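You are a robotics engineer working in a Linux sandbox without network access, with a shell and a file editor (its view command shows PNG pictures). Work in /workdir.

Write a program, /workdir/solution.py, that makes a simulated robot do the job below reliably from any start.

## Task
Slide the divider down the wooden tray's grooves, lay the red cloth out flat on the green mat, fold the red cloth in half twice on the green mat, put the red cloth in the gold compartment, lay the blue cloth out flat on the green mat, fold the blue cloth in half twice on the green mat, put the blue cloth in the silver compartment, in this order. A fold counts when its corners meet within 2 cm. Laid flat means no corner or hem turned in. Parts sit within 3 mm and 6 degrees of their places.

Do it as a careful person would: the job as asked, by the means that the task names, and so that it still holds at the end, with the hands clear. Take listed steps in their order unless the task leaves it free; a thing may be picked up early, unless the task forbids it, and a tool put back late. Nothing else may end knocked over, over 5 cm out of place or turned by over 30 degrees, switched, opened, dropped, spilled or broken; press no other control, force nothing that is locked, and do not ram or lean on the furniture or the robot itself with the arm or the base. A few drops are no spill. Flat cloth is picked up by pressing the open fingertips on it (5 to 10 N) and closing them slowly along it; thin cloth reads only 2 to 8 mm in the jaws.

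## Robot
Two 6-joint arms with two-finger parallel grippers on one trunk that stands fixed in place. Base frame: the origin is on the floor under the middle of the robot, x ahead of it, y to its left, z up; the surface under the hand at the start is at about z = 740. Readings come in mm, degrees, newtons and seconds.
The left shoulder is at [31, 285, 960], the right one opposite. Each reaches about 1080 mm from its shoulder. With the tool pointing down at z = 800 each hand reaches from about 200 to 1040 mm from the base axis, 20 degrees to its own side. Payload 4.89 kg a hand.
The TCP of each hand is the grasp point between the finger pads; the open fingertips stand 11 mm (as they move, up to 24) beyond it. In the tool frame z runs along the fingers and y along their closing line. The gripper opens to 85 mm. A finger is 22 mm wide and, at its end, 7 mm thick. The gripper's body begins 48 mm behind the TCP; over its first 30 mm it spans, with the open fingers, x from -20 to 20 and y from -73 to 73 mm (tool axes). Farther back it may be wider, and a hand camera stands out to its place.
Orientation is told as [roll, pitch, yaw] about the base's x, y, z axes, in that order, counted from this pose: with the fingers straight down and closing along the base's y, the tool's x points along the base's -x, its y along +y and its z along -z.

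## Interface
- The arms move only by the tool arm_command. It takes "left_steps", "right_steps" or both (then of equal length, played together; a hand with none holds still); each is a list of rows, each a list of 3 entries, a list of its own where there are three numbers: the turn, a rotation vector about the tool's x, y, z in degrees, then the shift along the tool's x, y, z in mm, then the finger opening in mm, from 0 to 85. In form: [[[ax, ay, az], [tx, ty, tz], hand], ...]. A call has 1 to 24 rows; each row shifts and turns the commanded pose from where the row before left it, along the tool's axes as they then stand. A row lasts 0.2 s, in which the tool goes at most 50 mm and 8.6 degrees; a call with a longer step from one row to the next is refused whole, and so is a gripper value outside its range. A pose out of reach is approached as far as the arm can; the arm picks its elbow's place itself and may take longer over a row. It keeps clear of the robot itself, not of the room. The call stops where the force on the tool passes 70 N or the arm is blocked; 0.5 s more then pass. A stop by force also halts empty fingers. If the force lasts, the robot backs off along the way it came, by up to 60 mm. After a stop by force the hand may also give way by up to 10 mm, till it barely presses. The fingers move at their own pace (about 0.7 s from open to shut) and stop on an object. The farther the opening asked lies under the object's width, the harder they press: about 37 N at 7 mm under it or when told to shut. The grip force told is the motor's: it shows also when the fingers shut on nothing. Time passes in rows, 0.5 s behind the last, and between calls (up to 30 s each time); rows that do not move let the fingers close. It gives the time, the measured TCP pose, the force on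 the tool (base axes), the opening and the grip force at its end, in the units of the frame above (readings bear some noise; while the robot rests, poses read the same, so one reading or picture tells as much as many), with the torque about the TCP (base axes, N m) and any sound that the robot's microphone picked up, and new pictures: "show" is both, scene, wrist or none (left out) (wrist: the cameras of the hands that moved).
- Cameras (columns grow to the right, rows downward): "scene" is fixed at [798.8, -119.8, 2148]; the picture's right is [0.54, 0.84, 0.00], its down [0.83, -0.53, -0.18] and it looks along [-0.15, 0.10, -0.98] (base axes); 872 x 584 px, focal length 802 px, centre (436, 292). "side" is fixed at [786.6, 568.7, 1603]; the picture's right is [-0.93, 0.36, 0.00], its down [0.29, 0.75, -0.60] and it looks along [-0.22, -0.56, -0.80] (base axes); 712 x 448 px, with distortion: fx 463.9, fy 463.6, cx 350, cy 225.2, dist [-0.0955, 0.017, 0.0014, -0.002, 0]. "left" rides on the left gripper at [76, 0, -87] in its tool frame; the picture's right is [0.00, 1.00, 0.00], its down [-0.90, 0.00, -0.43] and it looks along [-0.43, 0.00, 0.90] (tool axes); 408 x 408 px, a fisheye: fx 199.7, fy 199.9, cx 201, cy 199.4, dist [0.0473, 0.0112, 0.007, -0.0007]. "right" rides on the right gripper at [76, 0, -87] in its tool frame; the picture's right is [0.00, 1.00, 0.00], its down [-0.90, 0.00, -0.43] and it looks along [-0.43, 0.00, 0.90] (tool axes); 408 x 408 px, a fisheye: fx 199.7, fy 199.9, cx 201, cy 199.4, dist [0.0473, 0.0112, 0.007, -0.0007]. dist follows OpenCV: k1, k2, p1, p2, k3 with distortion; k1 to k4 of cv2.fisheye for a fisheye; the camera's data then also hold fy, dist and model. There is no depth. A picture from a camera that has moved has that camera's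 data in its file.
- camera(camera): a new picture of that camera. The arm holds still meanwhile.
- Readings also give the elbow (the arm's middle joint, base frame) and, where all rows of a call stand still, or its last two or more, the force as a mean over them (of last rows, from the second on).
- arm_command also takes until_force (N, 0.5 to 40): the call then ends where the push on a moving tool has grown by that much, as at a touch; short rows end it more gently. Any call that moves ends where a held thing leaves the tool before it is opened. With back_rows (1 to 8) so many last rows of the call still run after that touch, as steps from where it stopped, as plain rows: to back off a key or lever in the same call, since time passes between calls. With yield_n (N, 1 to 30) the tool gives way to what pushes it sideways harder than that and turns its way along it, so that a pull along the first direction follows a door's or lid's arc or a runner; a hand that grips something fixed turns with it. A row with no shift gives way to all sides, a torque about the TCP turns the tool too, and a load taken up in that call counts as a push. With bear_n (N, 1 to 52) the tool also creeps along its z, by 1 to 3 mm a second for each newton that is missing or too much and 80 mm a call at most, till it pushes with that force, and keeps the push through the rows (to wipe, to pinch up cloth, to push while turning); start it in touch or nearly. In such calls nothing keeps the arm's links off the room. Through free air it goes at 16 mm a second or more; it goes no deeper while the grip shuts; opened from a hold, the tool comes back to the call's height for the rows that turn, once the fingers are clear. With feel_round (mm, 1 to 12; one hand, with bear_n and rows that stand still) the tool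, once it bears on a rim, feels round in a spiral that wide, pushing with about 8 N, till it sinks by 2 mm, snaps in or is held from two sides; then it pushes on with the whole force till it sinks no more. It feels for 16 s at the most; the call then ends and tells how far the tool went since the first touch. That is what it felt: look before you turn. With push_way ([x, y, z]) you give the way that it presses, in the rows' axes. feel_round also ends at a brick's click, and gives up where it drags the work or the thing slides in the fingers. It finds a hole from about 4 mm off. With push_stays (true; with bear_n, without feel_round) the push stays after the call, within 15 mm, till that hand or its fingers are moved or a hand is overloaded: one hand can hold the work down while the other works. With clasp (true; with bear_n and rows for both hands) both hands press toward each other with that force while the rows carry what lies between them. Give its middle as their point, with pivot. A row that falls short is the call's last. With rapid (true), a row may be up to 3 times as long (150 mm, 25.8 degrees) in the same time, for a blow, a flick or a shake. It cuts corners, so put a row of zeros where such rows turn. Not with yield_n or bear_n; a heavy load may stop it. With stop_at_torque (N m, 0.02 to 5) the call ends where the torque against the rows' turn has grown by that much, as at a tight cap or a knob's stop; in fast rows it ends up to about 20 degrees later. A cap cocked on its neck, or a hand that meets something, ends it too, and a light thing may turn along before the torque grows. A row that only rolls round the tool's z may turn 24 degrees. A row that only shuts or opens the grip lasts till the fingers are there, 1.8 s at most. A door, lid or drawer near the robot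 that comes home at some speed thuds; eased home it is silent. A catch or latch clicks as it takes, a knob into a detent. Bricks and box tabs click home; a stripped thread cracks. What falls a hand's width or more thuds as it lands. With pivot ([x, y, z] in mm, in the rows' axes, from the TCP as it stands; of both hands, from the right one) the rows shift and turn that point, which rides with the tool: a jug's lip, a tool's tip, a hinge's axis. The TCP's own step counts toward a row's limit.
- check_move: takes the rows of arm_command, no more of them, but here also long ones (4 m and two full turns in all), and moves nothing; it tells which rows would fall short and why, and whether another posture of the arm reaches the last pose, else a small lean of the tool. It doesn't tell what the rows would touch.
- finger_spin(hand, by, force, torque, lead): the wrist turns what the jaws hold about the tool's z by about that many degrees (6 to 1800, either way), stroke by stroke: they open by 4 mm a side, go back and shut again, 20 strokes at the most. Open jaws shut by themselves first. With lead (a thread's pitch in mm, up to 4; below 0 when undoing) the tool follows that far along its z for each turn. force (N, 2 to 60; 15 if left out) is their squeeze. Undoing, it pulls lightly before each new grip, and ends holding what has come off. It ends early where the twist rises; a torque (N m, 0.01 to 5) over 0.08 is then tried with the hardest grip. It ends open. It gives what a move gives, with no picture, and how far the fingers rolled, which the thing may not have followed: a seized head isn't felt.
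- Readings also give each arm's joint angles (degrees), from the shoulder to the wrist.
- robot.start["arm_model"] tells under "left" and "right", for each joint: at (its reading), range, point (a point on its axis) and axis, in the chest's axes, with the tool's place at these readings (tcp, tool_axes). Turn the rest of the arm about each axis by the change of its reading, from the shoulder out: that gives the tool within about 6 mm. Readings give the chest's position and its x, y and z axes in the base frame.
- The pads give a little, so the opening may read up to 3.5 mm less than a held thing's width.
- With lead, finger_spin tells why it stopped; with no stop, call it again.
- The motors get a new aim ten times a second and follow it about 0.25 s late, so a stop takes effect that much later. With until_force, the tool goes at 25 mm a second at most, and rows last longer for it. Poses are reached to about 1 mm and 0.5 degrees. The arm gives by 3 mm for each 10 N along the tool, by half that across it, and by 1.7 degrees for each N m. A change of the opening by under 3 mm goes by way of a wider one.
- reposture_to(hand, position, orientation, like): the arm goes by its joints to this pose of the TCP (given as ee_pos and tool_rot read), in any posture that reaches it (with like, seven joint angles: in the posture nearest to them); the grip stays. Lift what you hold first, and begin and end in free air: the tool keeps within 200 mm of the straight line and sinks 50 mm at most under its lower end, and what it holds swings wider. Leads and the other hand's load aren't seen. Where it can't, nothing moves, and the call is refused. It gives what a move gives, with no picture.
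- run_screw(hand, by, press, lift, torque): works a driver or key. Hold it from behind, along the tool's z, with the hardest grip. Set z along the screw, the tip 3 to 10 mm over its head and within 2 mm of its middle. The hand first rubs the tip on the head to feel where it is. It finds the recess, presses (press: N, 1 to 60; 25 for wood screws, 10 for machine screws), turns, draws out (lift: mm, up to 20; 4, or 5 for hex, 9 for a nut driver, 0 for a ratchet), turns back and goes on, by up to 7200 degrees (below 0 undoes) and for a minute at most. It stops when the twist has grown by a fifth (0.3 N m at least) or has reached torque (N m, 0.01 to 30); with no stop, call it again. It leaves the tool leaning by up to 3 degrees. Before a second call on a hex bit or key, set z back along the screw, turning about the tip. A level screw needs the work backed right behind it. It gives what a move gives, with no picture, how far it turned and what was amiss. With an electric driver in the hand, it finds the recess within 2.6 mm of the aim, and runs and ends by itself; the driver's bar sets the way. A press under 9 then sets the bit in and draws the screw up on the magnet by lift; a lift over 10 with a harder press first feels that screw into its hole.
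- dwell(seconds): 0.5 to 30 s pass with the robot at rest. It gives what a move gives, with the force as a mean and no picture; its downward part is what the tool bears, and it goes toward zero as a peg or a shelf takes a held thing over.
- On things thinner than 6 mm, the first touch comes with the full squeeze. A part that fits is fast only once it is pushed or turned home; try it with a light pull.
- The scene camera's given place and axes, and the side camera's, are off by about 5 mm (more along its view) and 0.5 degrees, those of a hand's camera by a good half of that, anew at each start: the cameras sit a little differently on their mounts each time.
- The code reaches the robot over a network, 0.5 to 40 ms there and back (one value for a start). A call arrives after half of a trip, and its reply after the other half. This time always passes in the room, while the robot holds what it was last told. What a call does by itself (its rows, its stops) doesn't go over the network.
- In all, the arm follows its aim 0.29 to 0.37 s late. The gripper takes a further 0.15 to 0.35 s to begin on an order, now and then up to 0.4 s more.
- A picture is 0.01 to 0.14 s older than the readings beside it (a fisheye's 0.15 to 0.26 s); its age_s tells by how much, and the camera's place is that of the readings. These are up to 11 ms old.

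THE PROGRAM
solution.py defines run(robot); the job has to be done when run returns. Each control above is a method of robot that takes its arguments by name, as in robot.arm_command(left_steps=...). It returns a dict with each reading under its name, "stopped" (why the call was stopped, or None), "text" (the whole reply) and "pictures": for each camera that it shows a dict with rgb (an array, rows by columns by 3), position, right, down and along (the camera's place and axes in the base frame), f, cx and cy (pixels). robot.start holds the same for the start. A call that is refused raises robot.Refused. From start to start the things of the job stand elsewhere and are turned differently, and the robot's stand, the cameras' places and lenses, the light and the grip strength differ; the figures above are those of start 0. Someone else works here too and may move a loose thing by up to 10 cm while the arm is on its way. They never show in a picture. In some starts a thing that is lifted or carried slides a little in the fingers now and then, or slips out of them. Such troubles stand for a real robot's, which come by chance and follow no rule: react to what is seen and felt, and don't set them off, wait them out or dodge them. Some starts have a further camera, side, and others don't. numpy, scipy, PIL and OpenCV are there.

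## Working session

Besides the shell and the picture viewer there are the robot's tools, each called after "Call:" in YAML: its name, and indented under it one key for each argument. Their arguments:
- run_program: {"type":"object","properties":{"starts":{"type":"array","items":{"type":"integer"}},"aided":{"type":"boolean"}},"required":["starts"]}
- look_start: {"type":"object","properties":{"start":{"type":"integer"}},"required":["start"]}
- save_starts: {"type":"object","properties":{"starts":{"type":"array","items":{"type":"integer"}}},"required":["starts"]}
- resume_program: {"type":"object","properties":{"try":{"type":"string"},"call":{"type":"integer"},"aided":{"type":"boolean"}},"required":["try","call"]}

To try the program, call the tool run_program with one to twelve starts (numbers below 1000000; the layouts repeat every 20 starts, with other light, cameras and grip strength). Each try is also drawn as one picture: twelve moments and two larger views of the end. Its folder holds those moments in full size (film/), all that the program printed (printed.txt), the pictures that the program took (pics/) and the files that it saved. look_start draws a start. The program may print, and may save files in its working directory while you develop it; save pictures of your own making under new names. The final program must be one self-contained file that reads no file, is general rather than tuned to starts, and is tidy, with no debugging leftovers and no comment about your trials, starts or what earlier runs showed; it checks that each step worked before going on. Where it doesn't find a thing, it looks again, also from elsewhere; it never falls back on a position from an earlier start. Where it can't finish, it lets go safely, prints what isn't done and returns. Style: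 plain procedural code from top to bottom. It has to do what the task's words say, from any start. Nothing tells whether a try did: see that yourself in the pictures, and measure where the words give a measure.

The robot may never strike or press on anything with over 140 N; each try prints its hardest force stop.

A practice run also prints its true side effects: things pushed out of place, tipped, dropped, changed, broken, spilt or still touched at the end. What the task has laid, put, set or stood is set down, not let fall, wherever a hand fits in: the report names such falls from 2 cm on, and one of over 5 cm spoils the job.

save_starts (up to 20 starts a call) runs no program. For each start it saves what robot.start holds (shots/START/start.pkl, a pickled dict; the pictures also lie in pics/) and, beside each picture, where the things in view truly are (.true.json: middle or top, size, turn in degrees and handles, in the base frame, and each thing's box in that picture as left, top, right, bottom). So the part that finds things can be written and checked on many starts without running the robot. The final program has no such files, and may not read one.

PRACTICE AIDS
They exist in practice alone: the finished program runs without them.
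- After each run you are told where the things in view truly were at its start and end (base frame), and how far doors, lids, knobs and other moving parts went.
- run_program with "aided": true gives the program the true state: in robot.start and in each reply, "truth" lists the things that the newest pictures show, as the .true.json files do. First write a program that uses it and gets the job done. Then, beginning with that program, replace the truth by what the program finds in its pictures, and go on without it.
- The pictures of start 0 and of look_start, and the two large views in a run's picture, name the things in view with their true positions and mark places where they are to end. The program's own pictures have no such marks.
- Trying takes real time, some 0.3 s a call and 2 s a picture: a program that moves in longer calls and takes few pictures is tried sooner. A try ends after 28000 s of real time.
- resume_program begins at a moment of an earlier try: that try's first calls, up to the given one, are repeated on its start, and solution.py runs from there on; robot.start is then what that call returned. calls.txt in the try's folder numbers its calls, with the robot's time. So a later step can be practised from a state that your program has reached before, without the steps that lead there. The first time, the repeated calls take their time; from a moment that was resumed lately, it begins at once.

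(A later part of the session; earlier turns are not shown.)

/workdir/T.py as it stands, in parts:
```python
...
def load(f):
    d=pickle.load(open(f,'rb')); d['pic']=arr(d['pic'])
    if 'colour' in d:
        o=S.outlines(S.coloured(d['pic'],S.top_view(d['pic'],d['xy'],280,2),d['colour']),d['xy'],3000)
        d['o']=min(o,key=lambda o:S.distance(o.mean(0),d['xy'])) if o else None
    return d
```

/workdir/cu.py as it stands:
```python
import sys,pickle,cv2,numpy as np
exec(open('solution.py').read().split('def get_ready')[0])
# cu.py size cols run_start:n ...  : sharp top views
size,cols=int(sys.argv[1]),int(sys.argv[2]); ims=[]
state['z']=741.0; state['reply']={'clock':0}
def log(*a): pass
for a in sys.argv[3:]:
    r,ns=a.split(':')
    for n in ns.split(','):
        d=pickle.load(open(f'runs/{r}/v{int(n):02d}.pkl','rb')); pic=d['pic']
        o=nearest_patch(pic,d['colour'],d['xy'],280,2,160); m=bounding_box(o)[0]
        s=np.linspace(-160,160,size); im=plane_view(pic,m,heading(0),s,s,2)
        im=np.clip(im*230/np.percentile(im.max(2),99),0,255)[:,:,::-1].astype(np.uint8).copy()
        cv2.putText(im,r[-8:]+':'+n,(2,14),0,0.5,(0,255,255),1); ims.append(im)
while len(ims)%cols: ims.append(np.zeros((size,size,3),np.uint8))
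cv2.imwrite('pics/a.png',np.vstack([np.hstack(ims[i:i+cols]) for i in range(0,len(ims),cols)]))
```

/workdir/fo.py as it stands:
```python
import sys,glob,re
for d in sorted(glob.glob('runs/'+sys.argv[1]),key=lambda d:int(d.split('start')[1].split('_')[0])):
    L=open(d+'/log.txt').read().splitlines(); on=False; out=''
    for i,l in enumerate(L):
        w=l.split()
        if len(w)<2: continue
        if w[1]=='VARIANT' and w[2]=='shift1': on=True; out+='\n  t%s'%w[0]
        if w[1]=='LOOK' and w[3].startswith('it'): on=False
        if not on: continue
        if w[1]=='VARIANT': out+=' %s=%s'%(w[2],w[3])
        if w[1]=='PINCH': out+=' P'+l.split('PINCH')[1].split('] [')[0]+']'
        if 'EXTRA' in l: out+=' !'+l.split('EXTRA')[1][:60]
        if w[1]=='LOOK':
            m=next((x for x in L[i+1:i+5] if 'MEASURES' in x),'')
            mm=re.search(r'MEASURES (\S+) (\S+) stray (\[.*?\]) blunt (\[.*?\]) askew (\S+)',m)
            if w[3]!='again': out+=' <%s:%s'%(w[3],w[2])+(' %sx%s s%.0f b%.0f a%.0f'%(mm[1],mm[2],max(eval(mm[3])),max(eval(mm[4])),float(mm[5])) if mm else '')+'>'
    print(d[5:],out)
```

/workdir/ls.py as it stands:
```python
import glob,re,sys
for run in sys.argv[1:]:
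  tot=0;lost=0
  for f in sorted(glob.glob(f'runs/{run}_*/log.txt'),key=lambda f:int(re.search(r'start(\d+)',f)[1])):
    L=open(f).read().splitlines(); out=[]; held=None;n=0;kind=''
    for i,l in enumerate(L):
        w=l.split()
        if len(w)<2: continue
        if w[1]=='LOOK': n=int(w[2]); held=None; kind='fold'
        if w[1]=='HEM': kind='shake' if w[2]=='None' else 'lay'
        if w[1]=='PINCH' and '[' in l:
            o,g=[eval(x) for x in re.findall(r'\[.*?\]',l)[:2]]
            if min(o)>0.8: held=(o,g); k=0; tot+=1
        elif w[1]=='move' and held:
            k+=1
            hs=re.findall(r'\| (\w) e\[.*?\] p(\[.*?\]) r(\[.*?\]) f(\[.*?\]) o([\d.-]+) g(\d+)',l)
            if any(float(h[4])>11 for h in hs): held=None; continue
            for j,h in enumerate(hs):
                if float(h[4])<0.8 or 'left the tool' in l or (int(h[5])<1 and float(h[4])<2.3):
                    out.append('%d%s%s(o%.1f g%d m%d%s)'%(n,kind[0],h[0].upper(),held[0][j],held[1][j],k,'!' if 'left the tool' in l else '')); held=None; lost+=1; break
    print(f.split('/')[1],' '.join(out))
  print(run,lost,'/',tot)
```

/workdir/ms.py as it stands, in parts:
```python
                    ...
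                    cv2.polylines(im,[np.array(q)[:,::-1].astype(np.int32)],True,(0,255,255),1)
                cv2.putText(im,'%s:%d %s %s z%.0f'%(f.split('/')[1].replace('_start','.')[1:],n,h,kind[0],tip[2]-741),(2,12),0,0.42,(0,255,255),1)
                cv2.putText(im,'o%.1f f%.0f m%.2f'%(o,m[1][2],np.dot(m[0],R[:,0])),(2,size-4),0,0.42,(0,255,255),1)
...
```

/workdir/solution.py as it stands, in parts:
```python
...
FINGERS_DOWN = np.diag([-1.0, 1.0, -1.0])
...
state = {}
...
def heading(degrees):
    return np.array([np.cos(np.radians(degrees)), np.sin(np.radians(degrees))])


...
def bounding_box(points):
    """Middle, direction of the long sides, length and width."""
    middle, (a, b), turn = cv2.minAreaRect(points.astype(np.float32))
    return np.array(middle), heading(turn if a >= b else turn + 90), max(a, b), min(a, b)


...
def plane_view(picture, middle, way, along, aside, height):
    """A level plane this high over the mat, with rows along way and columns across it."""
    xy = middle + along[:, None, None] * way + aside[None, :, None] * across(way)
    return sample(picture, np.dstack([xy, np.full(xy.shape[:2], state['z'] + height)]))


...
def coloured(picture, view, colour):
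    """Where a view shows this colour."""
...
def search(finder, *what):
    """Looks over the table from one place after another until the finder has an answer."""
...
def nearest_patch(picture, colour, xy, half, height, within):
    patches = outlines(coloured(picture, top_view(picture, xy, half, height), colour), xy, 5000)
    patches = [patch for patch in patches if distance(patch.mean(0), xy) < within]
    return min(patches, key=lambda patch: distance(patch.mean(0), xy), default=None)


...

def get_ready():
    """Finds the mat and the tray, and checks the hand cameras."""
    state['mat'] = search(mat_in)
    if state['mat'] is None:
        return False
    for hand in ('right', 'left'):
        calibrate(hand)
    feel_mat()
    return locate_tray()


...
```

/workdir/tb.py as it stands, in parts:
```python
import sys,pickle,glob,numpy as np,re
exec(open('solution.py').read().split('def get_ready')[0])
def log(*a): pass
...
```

```bash
cd /workdir; sed -i "s/'WIPE'/'UNROLL'/" fl.py; cat fl.py; python3 fl.py '020_*' | cut -c1-600; python3 fo.py '020_*' | cut -c1-330; python3 ls.py 020
```

```text
import glob,re,sys
for f in sorted(glob.glob(f'runs/{sys.argv[1]}/log.txt'),key=lambda d:int(d.split('start')[1].split('/')[0].split('_')[0])):
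    out=[]
    for l in open(f):
        w=l.split()
        if len(w)<2: continue
        if w[1]=='LOOK': n=w[2]; top=float(w[-1])-741 if 'top' in l else 0
        if w[1]=='LOOK' and not w[3].startswith(('it','pile')): out.append('<%s>'%w[3])
        if w[1]=='FLAW': out.append('%s:%s'%(n,('c%.0f'%(100*float(w[3])) if w[2]=='99' else 'F%.0f/%.0f/t%.0f'%(float(w[2]),100*float(w[3]),top))))
        if w[1]=='HEM': out.append('shake' if w[2]=='None' else 'lay')
        if w[1]=='ROUND': out[-1]='round' if out[-1]=='lay' else out[-1]+' round'
        if w[1] in('SMOOTH','UNROLL','STRETCH'): out.append(w[1].lower()+(w[2].split('.')[0] if w[1]=='SMOOTH' else ''))
    print(f.split('start')[1].split('/')[0],' '.join(out))
0 2:c20 shake 3:c32 lay 4:c74 lay 5:c76 round 6:c79 lay 7:c76 lay 8:c72 lay 9:c71 lay 10:F33/88/t31 smooth62 11:F12/96/t15 lay 12:F35/88/t22 smooth75 13:F14/96/t11 unroll 14:F23/92/t16 lay 15:c88 smooth75 16:F18/96/t11 unroll 17:F24/93/t19 lay 18:c87 smooth75 19:F18/96/t11 unroll 20:F18/96/t12 lay 21:c86 smooth75 22:F18/96/t12 unroll 23:F22/92/t19 lay 24:c86 smooth75 25:F19/96/t10 unroll 26:F26/92/t20 lay 27:c87 smooth75 28:F19/96/t11 unroll 29:F20/96/t11 lay 30:c86 smooth75 31:F19/97/t11 unroll 32:F26/93/t23 lay 33:c86 smooth75 34:F20/96/t11 unroll 35:F26/92/t25 lay
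1 2:c20 shake 3:c40 shake 4:c46 shake 5:c47 shake 6:c63 lay 7:c75 lay 8:c50 shake 9:c55 lay 10:c69 lay 11:c72 lay 12:F20/90/t14 smooth75 13:F21/92/t13 lay 14:c87 smooth60 15:F23/94/t12 round 16:c82 lay 17:c82 smooth75 18:F19/92/t14 lay 19:c83 smooth75 20:F18/94/t11 round 21:F18/94/t12 lay 22:F21/89/t21 smooth75 23:F18/96/t10 unroll 24:F30/91/t24 lay 25:F18/89/t19 smooth75 26:F20/96/t11 unroll 27:F38/90/t25 lay 28:F26/90/t16 smooth75
2 2:c20 shake 3:c38 lay 4:c68 round 5:c70 lay 6:c84 smooth75 7:F24/92/t20 lay 8:c85 smooth75 9:F24/94/t16 lay 10:F39/88/t25 smooth75 11:F6/98/t11 <once> <bared> <after> <again> 16:c42 lay 17:c46 lay 18:F33/90/t18 smooth75 19:F28/96/t15 lay 20:F24/92/t17 smooth75 21:F11/96/t12 unroll 22:F21/94/t20 lay 23:F30/90/t20 smooth75 24:F9/97/t12 <once> <bared> <after> <again> 29:c67 round 30:c67 lay
3 2:c20 shake 3:c38 lay 4:c49 lay 5:c75 round 6:c80 lay 7:c85 smooth75 8:F13/94/t13 lay 9:c88 smooth75 10:F8/96/t11 <once> <bared> <after> <again> <stowed> 17:c24 shake 18:c41 lay 19:c64 lay 20:F11/97/t9 smooth75 21:F8/100/t8 <once> <bared> <after> <again> <stowed>
4 2:c20 shake 3:c44 lay 4:c61 round 5:c62 lay 6:c86 smooth75 7:F41/95/t11 round 8:F40/93/t11 lay 9:c83 smooth75 10:F30/94/t11 unroll 11:c86 lay 12:c85 lay 13:c80 smooth75 14:F28/93/t16 unroll 15:c83 lay 16:c80 smooth48 17:c87 round 18:c82 lay 19:F40/89/t18 round 20:c82 lay 21:c84 lay 22:c80 smooth75 23:F36/93/t16 unroll 24:F31/93/t15 lay 25:c82 smooth75 26:F28/94/t16 unroll 27:c83 lay 28:c76 lay 29:c85 smooth75 30:F13/96/t17 unroll 31:F37/90/t22 lay 32:F22/90/t13 smooth75 33:F7/96/t10 <once> <bared> <after>
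5 2:c19 shake 3:c42 shake 4:c56 lay 5:c73 lay 6:c80 smooth75 7:F22/93/t14 round 8:F28/90/t16 lay 9:F23/90/t17 smooth51 10:F15/95/t17 lay 11:c84 smooth75 12:F16/95/t10 unroll 13:F31/91/t24 lay 14:c86 smooth75 15:F24/95/t12 unroll 16:F45/90/t25 lay 17:c88 smooth75 18:F23/95/t12 unroll 19:F20/95/t12 round 20:F26/92/t15 lay 21:c86 smooth65 22:F8/96/t16 <once> <bared> <after> <after> <again> 28:c45 shake 29:c36 shake 30:c53 lay 31:c85 smooth55
6 2:c20 shake 3:c43 lay 4:c63 round 5:c64 lay 6:c86 smooth75 7:F5/98/t11 <once> <bared> <after> <again> 12:c27 lay 13:c25 lay 14:c25 lay 15:c48 lay 16:c42 lay 17:c48 lay 18:c50 round 19:c48 lay 20:c45 lay 21:c46 lay 22:c46 lay 23:F31/90/t14 lay 24:F31/91/t14 lay 25:F34/90/t15 lay 26:c88 round 27:c82 lay 28:F30/90/t18 lay
7 2:c20 shake 3:c38 lay 4:c40 lay 5:c77 round 6:c81 lay 7:F17/92/t15 smooth75 8:F5/97/t8 <once> <bared> <after> <again> 13:c64 lay 14:c66 lay 15:F15/94/t15 smooth75 16:F10/97/t9 lay 17:F11/97/t11 smooth75 18:F9/98/t9 <once> <bared> <after> <again> 23:c46 lay 24:c66 lay 25:c81 smooth63 26:c83 lay 27:c81 smooth75 28:F16/94/t19 lay 29:c87 smooth75 30:F10/98/t9 unroll 31:F20/93/t19 lay 32:F35/88/t22 smooth75 33:F6/98/t10 <once> <bared> <after> <again>
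8 2:c20 shake 3:c37 lay 4:c65 lay 5:c88 smooth42 6:F10/95/t15 lay 7:F25/90/t17 smooth75 8:F15/96/t13 unroll 9:F27/91/t15 lay 10:F26/90/t21 smooth75 11:F8/97/t11 <once> <bared> <after> <again> <stowed> 18:c24 shake 19:c45 shake 20:c42 lay 21:c62 lay 22:F22/88/t29 smooth75 23:F20/90/t18 lay 24:F12/95/t15 smooth75 25:F10/98/t13 lay 26:F36/89/t25 smooth75 27:F9/99/t13 <once> <bared> <after> <again> <stowed>
9 2:c19 shake 3:c36 lay 4:c61 round 5:c63 lay 6:c70 lay 7:c88 smooth75 8:F4/98/t11 <once> <bared> <after> <again> <stowed> 15:c24 shake 16:c41 lay 17:c78 smooth75 18:F10/97/t10 lay 19:F8/97/t9 smooth75 20:F7/98/t7 <once> <bared> <after> <again> <stowed>
10 2:c19 shake 3:c29 shake 4:c55 lay 5:c76 lay 6:c81 smooth75 7:F10/94/t11 lay 8:c87 smooth75 9:F9/96/t10 unroll 10:F21/91/t23 lay 11:c86 smooth75 12:F7/96/t11 <once> <bared> <after> <again> <stowed> 19:c24 shake 20:c48 lay 21:c56 round 22:c55 lay 23:F16/93/t13 smooth75 24:F8/97/t10 lay 25:c88 smooth75 26:F11/95/t10 unroll 27:c88 lay 28:F30/89/t23 smooth75 29:F14/97/t22 unroll 30:F21/94/t22 lay 31:F31/90/t24 smooth75 32:F6/98/t10 <once> <bared> <after> <again>
11 2:c20 shake 3:c44 lay 4:c81 smooth52 5:F20/93/t24 lay 6:F31/90/t19 smooth75 7:F4/98/t9 <once> <bared> <after> <again> 12:c24 shake 13:c29 shake 14:c27 lay 15:c58 shake 16:c41 lay 17:c45 shake 18:c30 shake 19:c30 shake 20:c36 shake 21:c44 lay 22:c87 smooth71 23:F17/93/t19 lay 24:F20/90/t24 smooth75 25:F20/96/t10 unroll 26:F36/92/t17 lay 27:c86 smooth75 28:F24/96/t11 unroll
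020_start0 
020_start1 
020_start2 
  t350.3 shift1=1 P [2.0, 2.1] <once:12 124.6x257.4 s2 b6 a5> slide=12 <bared:13 125.8x256.7 s3 b5 a7> opening2=36 inset=3 P [1.9, 2.6] <after:14 131.4x141.5 s13 b14 a17> P [0.9]
  t660.9 shift1=1 P [2.1, 2.0] <once:25 123.5x258.5 s5 b8 a8> slide=12 <bared:26 125.5x256.9 s8 b11 a7> opening2=36 inset=1 P [1.4, 2.3] <after:27 133.8x138.1 s12 b14 a17> P [2.1]
020_start3 
  t305.9 shift1=1 P [1.6, 1.3] <once:11 124.6x256.1 s2 b4 a1> slide=8 <bared:12 124.5x255.1 s2 b3 a0> opening2=42 inset=3 P [2.9, 2.4] <after:13 125.6x133.0 s3 b6 a2> opening3=28 P [7.5, 2.2] path=rim <stowed:15 121.9x130.2 s10 b14 a35>
  t543.7 shift1=1 P [1.8, 2.1] <once:22 126.2x256.0 s3 b6 a2> slide=12 <bared:23 127.6x255.5 s2 b4 a1> opening2=42 inset=3 P [2.3, 1.5] <after:24 128.7x134.0 s9 b10 a8> opening3=28 P [2.8, 1.8] path=rim <stowed:26 123.4x125.1 s4 b8 a2>
020_start4 
  t757.2 shift1=1 P [2.1, 1.9] <once:34 123.9x256.1 s2 b4 a1> slide=8 <bared:35 124.3x254.1 s2 b4 a2> opening2=42 inset=3 P [2.2, 1.6] <after:36 152.2x168.5 s24 b39 a94> P [2.2]
020_start5 
  t559.3 shift1=1 P [2.1, 2.1] <once:23 121.9x256.5 s3 b6 a1> slide=8 <bared:24 122.3x255.1 s2 b6 a1> opening2=42 inset=3 P [2.7, 0.4] <after:25 121.5x246.5 s2 b7 a1> opening2=36 inset=3 P [1.6, 1.5] <after:26 148.1x160.2 s16 b41 a100> P [2.0]
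020_start6 
  t195.8 shift1=1 P [1.5, 1.4] <once:8 125.0x255.2 s2 b3 a1> slide=8 <bared:9 125.7x253.2 s2 b3 a1> opening2=42 inset=3 P [1.9, 1.9] <after:10 130.7x133.5 s9 b13 a3> P [0.8]
020_start7 
  t235.7 shift1=1 P [1.9, 1.6] <once:9 123.6x258.1 s5 b7 a2> slide=8 <bared:10 124.6x256.6 s4 b8 a4> opening2=36 inset=1 P [1.7, 2.2] <after:11 132.7x140.5 s13 b10 a12> P [1.8]
  t467.4 shift1=1 P [2.0, 1.9] <once:19 125.1x256.3 s3 b4 a2> slide=12 <bared:20 125.4x255.2 s3 b3 a2> opening2=42 inset=1 P [1.7, 2.3] <after:21 129.7x135.4 s11 b12 a11> P [0.9]
  t798.5 shift1=1 P [2.0, 2.1] <once:34 124.1x257.6 s3 b7 a1> slide=8 <bared:35 124.6x257.2 s3 b6 a2> opening2=42 inset=1 P [1.4, 2.4] <after:36 130.8x136.4 s10 b11 a28> P [2.4]
020_start8 
  t347.7 shift1=1 P [1.9, 2.1] <once:12 123.3x255.6 s3 b6 a4> slide=12 <bared:13 124.2x254.1 s3 b5 a3> opening2=36 inset=1 P [2.5, 2.4] <after:14 125.5x129.0 s1 b3 a2> opening3=28 P [3.0, 8.1] path=rim <stowed:16 125.9x126.3 s8 b10 a2>
  t702.4 shift1=1 P [2.0, 2.0] <once:28 127.1x259.6 s3 b4 a2> slide=12 <bared:29 127.1x258.0 s3 b6 a2> opening2=42 inset=1 P [2.2, 1.7] <after:30 127.5x134.9 s6 b11 a7> opening3=28 P [2.7, 2.6] path=rim <stowed:32 124.1x132.2 s8 b10 a4>
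020_start9 
  t244.4 shift1=1 P [1.9, 2.1] <once:9 124.2x256.8 s2 b4 a4> slide=12 <bared:10 125.0x255.4 s2 b4 a3> opening2=42 inset=3 P [2.5, 2.3] <after:11 125.7x129.6 s3 b3 a11> opening3=28 P [3.2, 2.6] path=rim <stowed:13 123.6x124.1 s3 b2 a11>
  t512.4 shift1=1 P [1.8, 2.0] <once:21 127.6x258.9 s2 b3 a3> slide=8 <bared:22 128.3x257.5 s2 b4 a3> opening2=36 inset=3 P [1.8, 2.1] <after:23 129.8x134.2 s2 b4 a4> opening3=28 P [2.2, 2.7] path=rim <stowed:25 127.6x132.1 s6 b6 a31>
020_start10 
  t325.1 shift1=1 P [1.9, 1.6] <once:13 121.9x256.5 s3 b5 a7> slide=12 <bared:14 123.6x254.9 s2 b4 a6> opening2=36 inset=3 P [2.4, 2.5] <after:15 125.6x129.6 s2 b2 a4> opening3=28 P [3.2, 2.4] path=rim <stowed:17 122.5x124.4 s3 b3 a2>
  t737.7 shift1=1 P [2.2, 2.2] <once:33 125.8x258.4 s2 b5 a1> slide=8 <bared:34 126.5x257.1 s2 b4 a2> opening2=36 inset=3 P [1.5, 2.1] <after:35 134.5x139.6 s16 b16 a15> P [1.4]
020_start11 
  t201.6 shift1=1 P [1.9, 1.9] <once:8 124.8x256.5 s2 b4 a2> slide=8 <bared:9 125.0x255.2 s2 b4 a2> opening2=42 inset=3 P [9.2, 2.4] <after:10 134.8x136.6 s11 b15 a25> P [2.9]
020_start0 
020_start1 3sR(o1.1 g20 m3) 7lL(o7.6 g4 m1!) 27lR(o1.3 g20 m3)
020_start2 15fL(o0.9 g21 m4) 30lL(o1.1 g21 m2)
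020_start3 
020_start4 
020_start5 
020_start6 
020_start7 6lL(o0.9 g29 m1)
020_start8 
020_start9 
020_start10 
020_start11 14lL(o1.0 g28 m1)
020 7 / 200
```

```bash
cd /workdir; python3 cu.py 250 8 020_start0:3,4,6,7,8,9,10,11,13,14,16,17,19,20,22,34 020_start1:6,7,8,9,10,11,12,13,15,20,23,24,26,27,28,28 020_start4:3,4,5,6,7,10,11,14,23,24,26,27,28,30,31,33
```

```text
(no output)
```

View /workdir/pics/a.png

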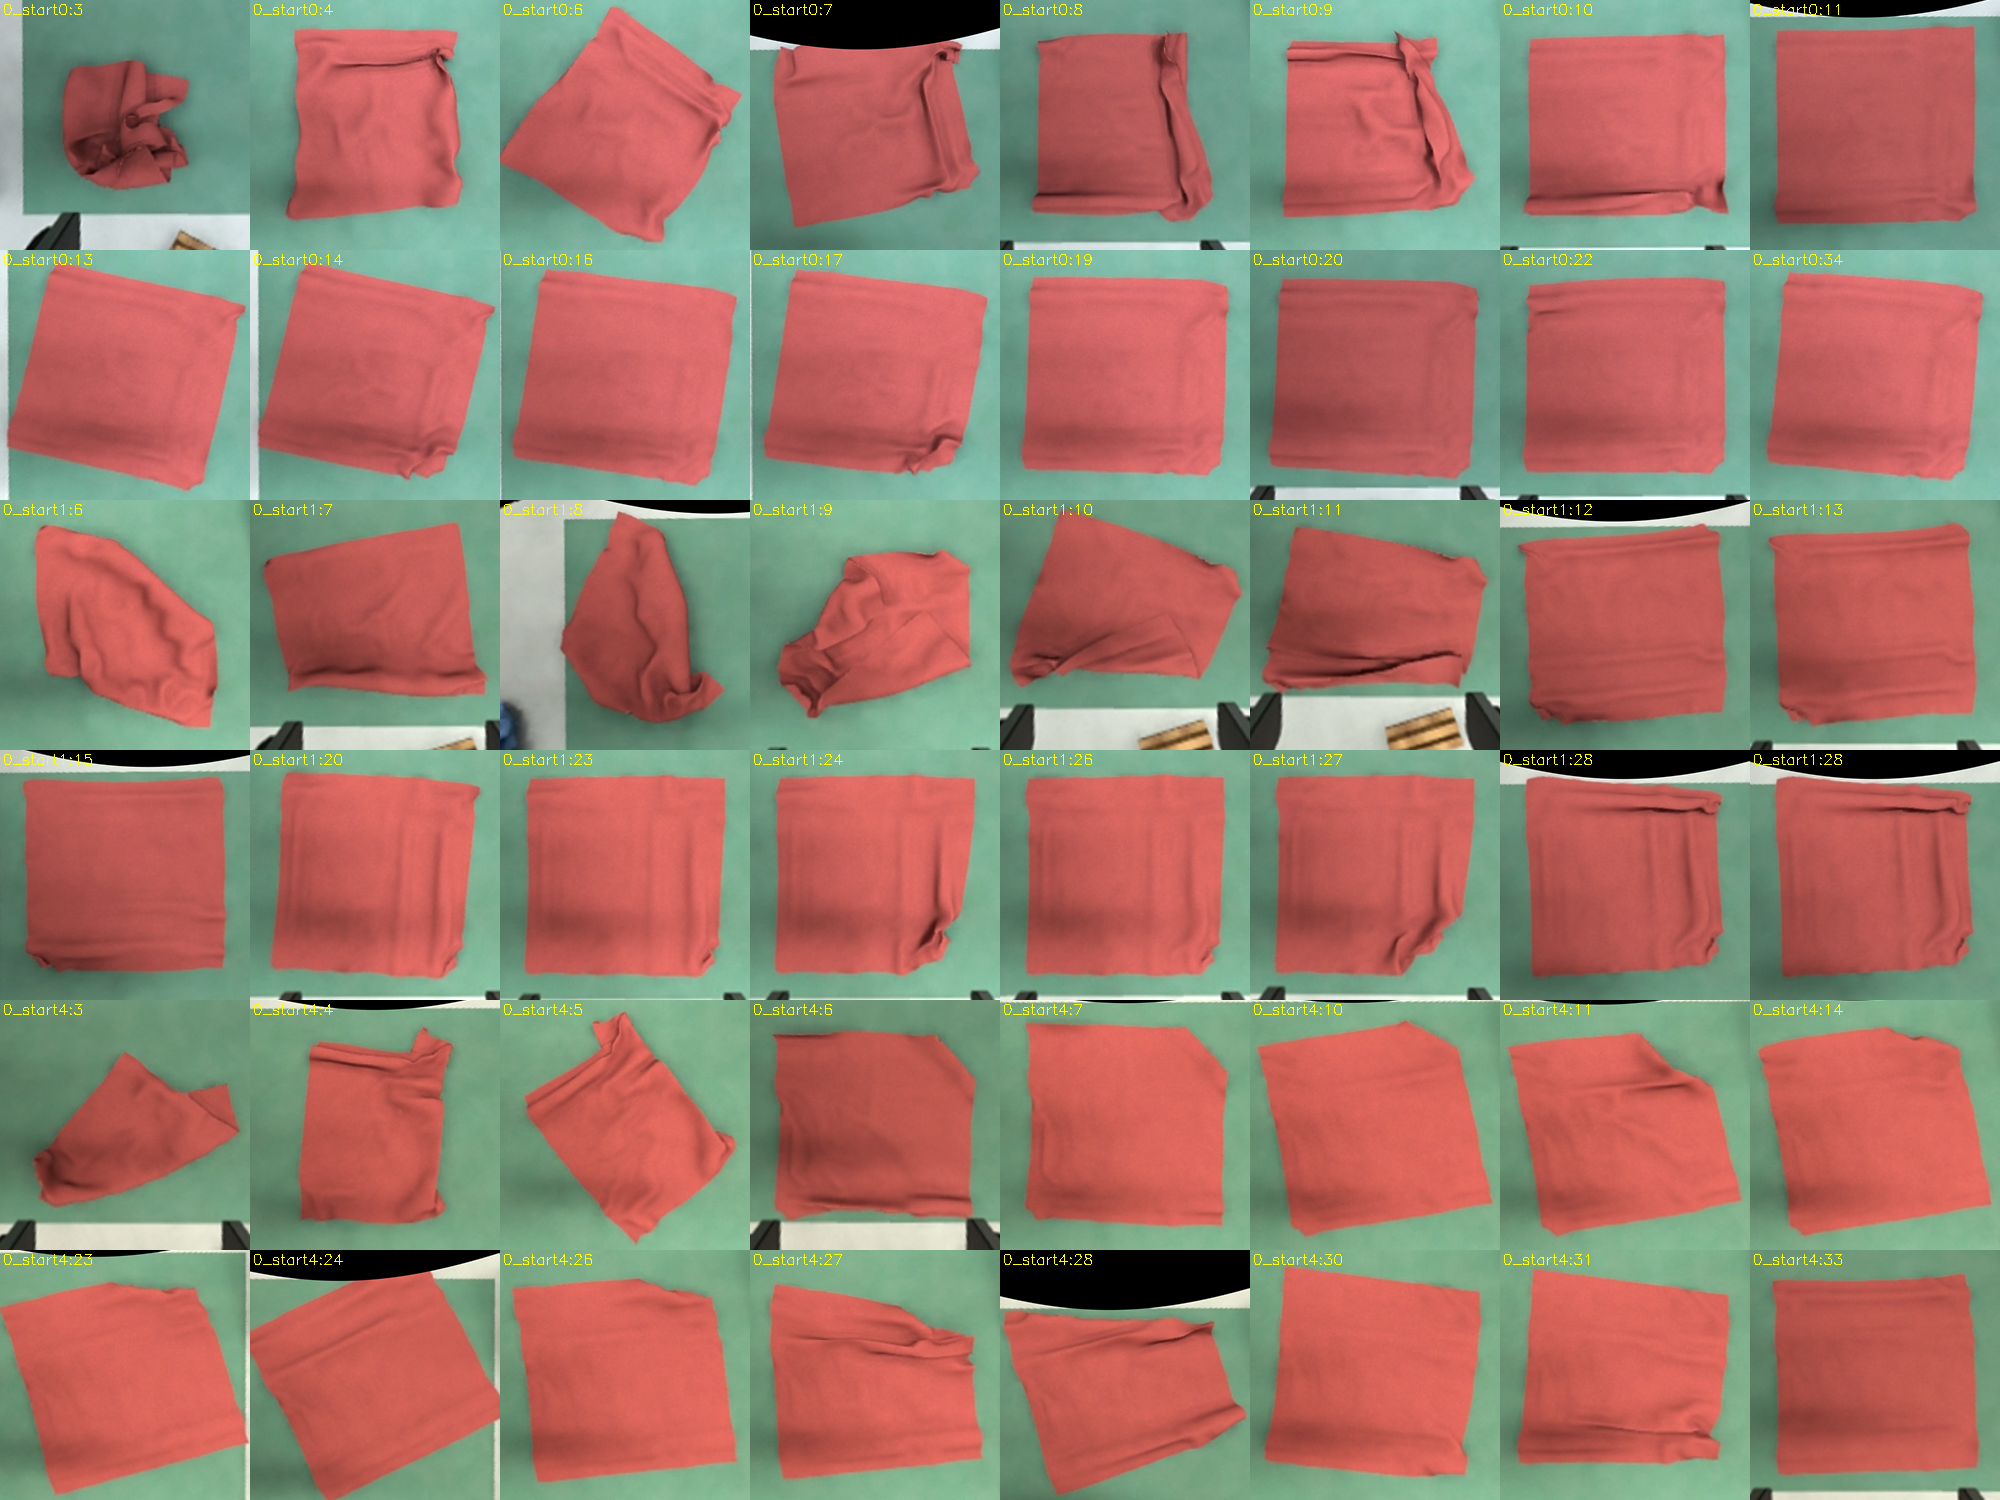

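```bash
cd /workdir; sed -e 's/im=np.clip(im\*230.*/g=im.sum(2); ms=coloured(pic,im,d["colour"]).astype(np.float32); bl=cv2.GaussianBlur(g*ms,(0,0),size\/25)\/np.maximum(cv2.GaussianBlur(ms,(0,0),size\/25),1e-3); im=np.clip(128+900*(cv2.GaussianBlur(g,(0,0),1)\/np.maximum(bl,1)-1),0,255)*ms; im=np.dstack([im]*3).astype(np.uint8).copy()/' cu.py > ce.py; python3 ce.py 330 6 020_start1:15,18,20,23,26,28 020_start0:11,13,16,19,22,34 020_start5:7,10,12,15,18,22 020_start11:5,7,23,25,28,28
```

```text
(no output)
```

View /workdir/pics/a.png

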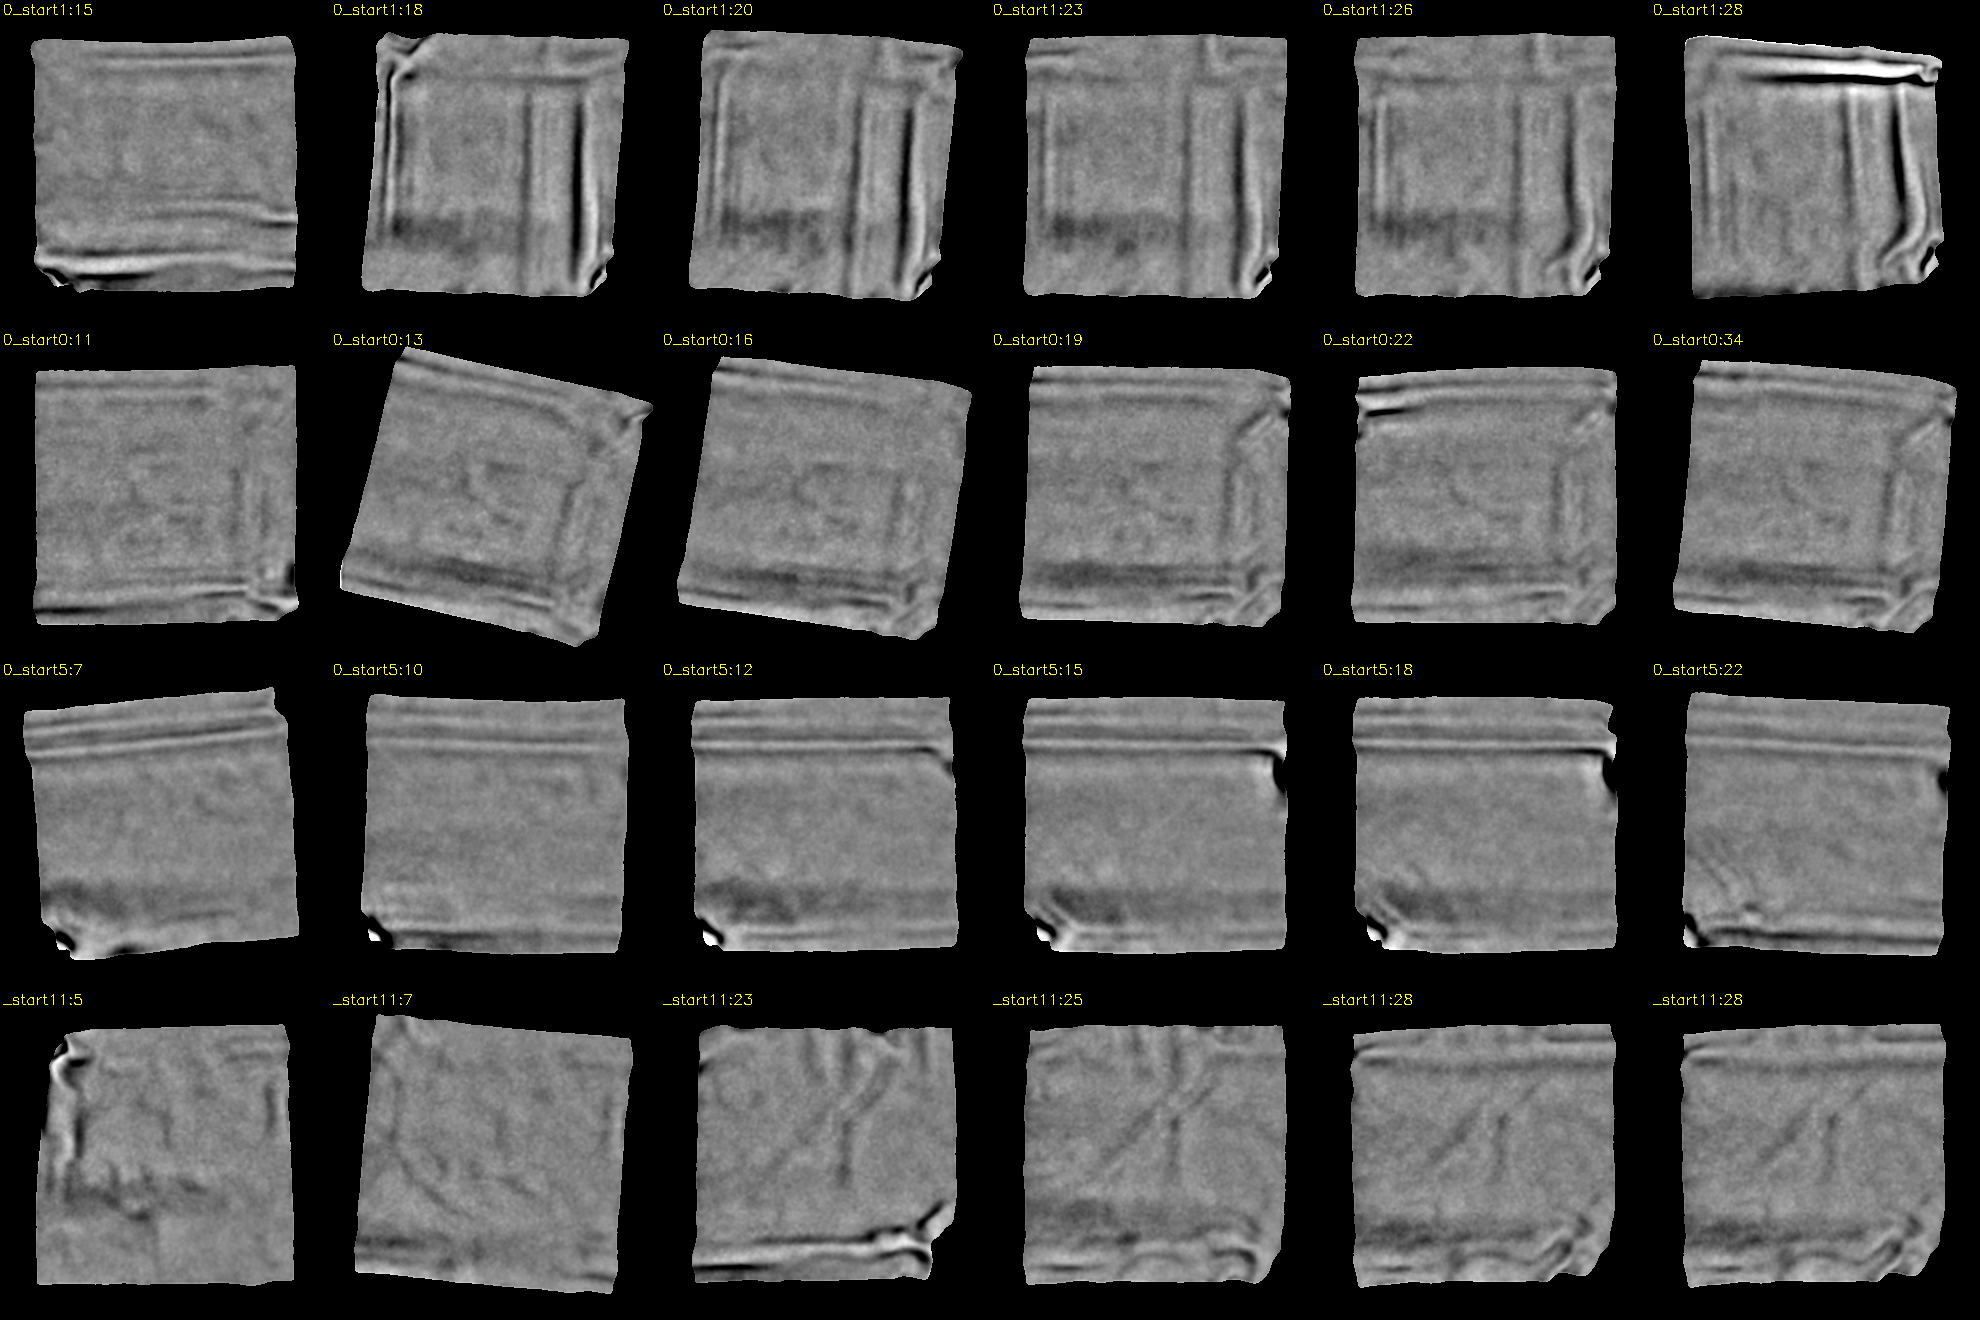

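```bash
cd /workdir; cat > tr.py <<'E'
import sys,pickle,cv2,numpy as np,glob,re
exec(open('solution.py').read().split('def get_ready')[0])
# tr.py size cols run_start:lo-hi ... : looks with the following pinches drawn
def log(*a): pass
state['z']=741.0
size,cols=int(sys.argv[1]),int(sys.argv[2]); ims=[]; HALF=165
for a in sys.argv[3:]:
    r,ns=a.split(':'); ns=[n for p in ns.split(',') for n in range(int(p.split('-')[0]),int(p.split('-')[-1])+1)]
    L=open(f'runs/{r}/log.txt').read().splitlines(); P={}; n=0; K={}
    for i,l in enumerate(L):
        w=l.split()
        if len(w)<2: continue
        if w[1]=='LOOK': n=int(w[2])
        if w[1] in('SMOOTH','ROUND','UNROLL','FLICK','FLIP'): K[n]=w[1].lower()
        if w[1]=='MOMENT': prev=L[i-1]
        if w[1]=='PINCH' and '[' in l:
            for (h,p,rr,fo,op),o in zip(re.findall(r'\| (\w) e\[.*?\] p(\[.*?\]) r(\[.*?\]) f(\[.*?\]) o([\d.-]+)',prev),eval(re.search(r'\[.*?\]',l)[0])):
                P.setdefault(n,[]).append((np.array(eval(p)),Rotation.from_euler('xyz',eval(rr),degrees=True).as_matrix()@FINGERS_DOWN,float(op),o))
    for n in ns:
        try: d=pickle.load(open(f'runs/{r}/v{n:02d}.pkl','rb'))
        except FileNotFoundError: continue
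        pic=d['pic']; o=nearest_patch(pic,d['colour'],d['xy'],280,2,160)
        if o is None: continue
        m=bounding_box(o)[0]; s=np.linspace(-HALF,HALF,size); im=plane_view(pic,m,heading(0),s,s,2)
        ms=coloured(pic,im,d['colour']); g=im.sum(2); mean=g[ms].mean()
        im=np.clip(im/np.maximum(g,1)[...,None]*np.where(ms,330+1.9*(g-mean)*330/mean,g*300/np.median(g))[...,None],0,255)[:,:,::-1].astype(np.uint8).copy()
        for p,R,op,oo in P.get(n,[]):
            tip=(p+R[:,2]*22)[:2]-m
            for sg in (1,-1):
                q=[(tip+R[:2,0]*x+R[:2,1]*sg*y)*size/2/HALF+size/2 for x,y in ((-11,op/2),(11,op/2),(11,op/2+7),(-11,op/2+7))]
                cv2.polylines(im,[np.array(q)[:,::-1].astype(np.int32)],True,(0,255,255) if oo>.8 else (255,255,255),1)
        cv2.putText(im,'%s:%d %s %s'%(r[1:].replace('_start','.'),n,K.get(n,''),' '.join('%.1f'%p[3] for p in P.get(n,[]))),(2,14),0,0.5,(0,255,255),1); ims.append(im)
    while len(ims)%cols: ims.append(np.zeros((size,size,3),np.uint8))
cv2.imwrite('pics/a.png',np.vstack([np.hstack(ims[i:i+cols]) for i in range(0,len(ims),cols)]))
E
python3 tr.py 245 8 020_start5:2-9 020_start11:18-25 020_start4:2-9 020_start1:8-15 020_start2:2-9 016_start10:4-11
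```

```text
(no output)
```

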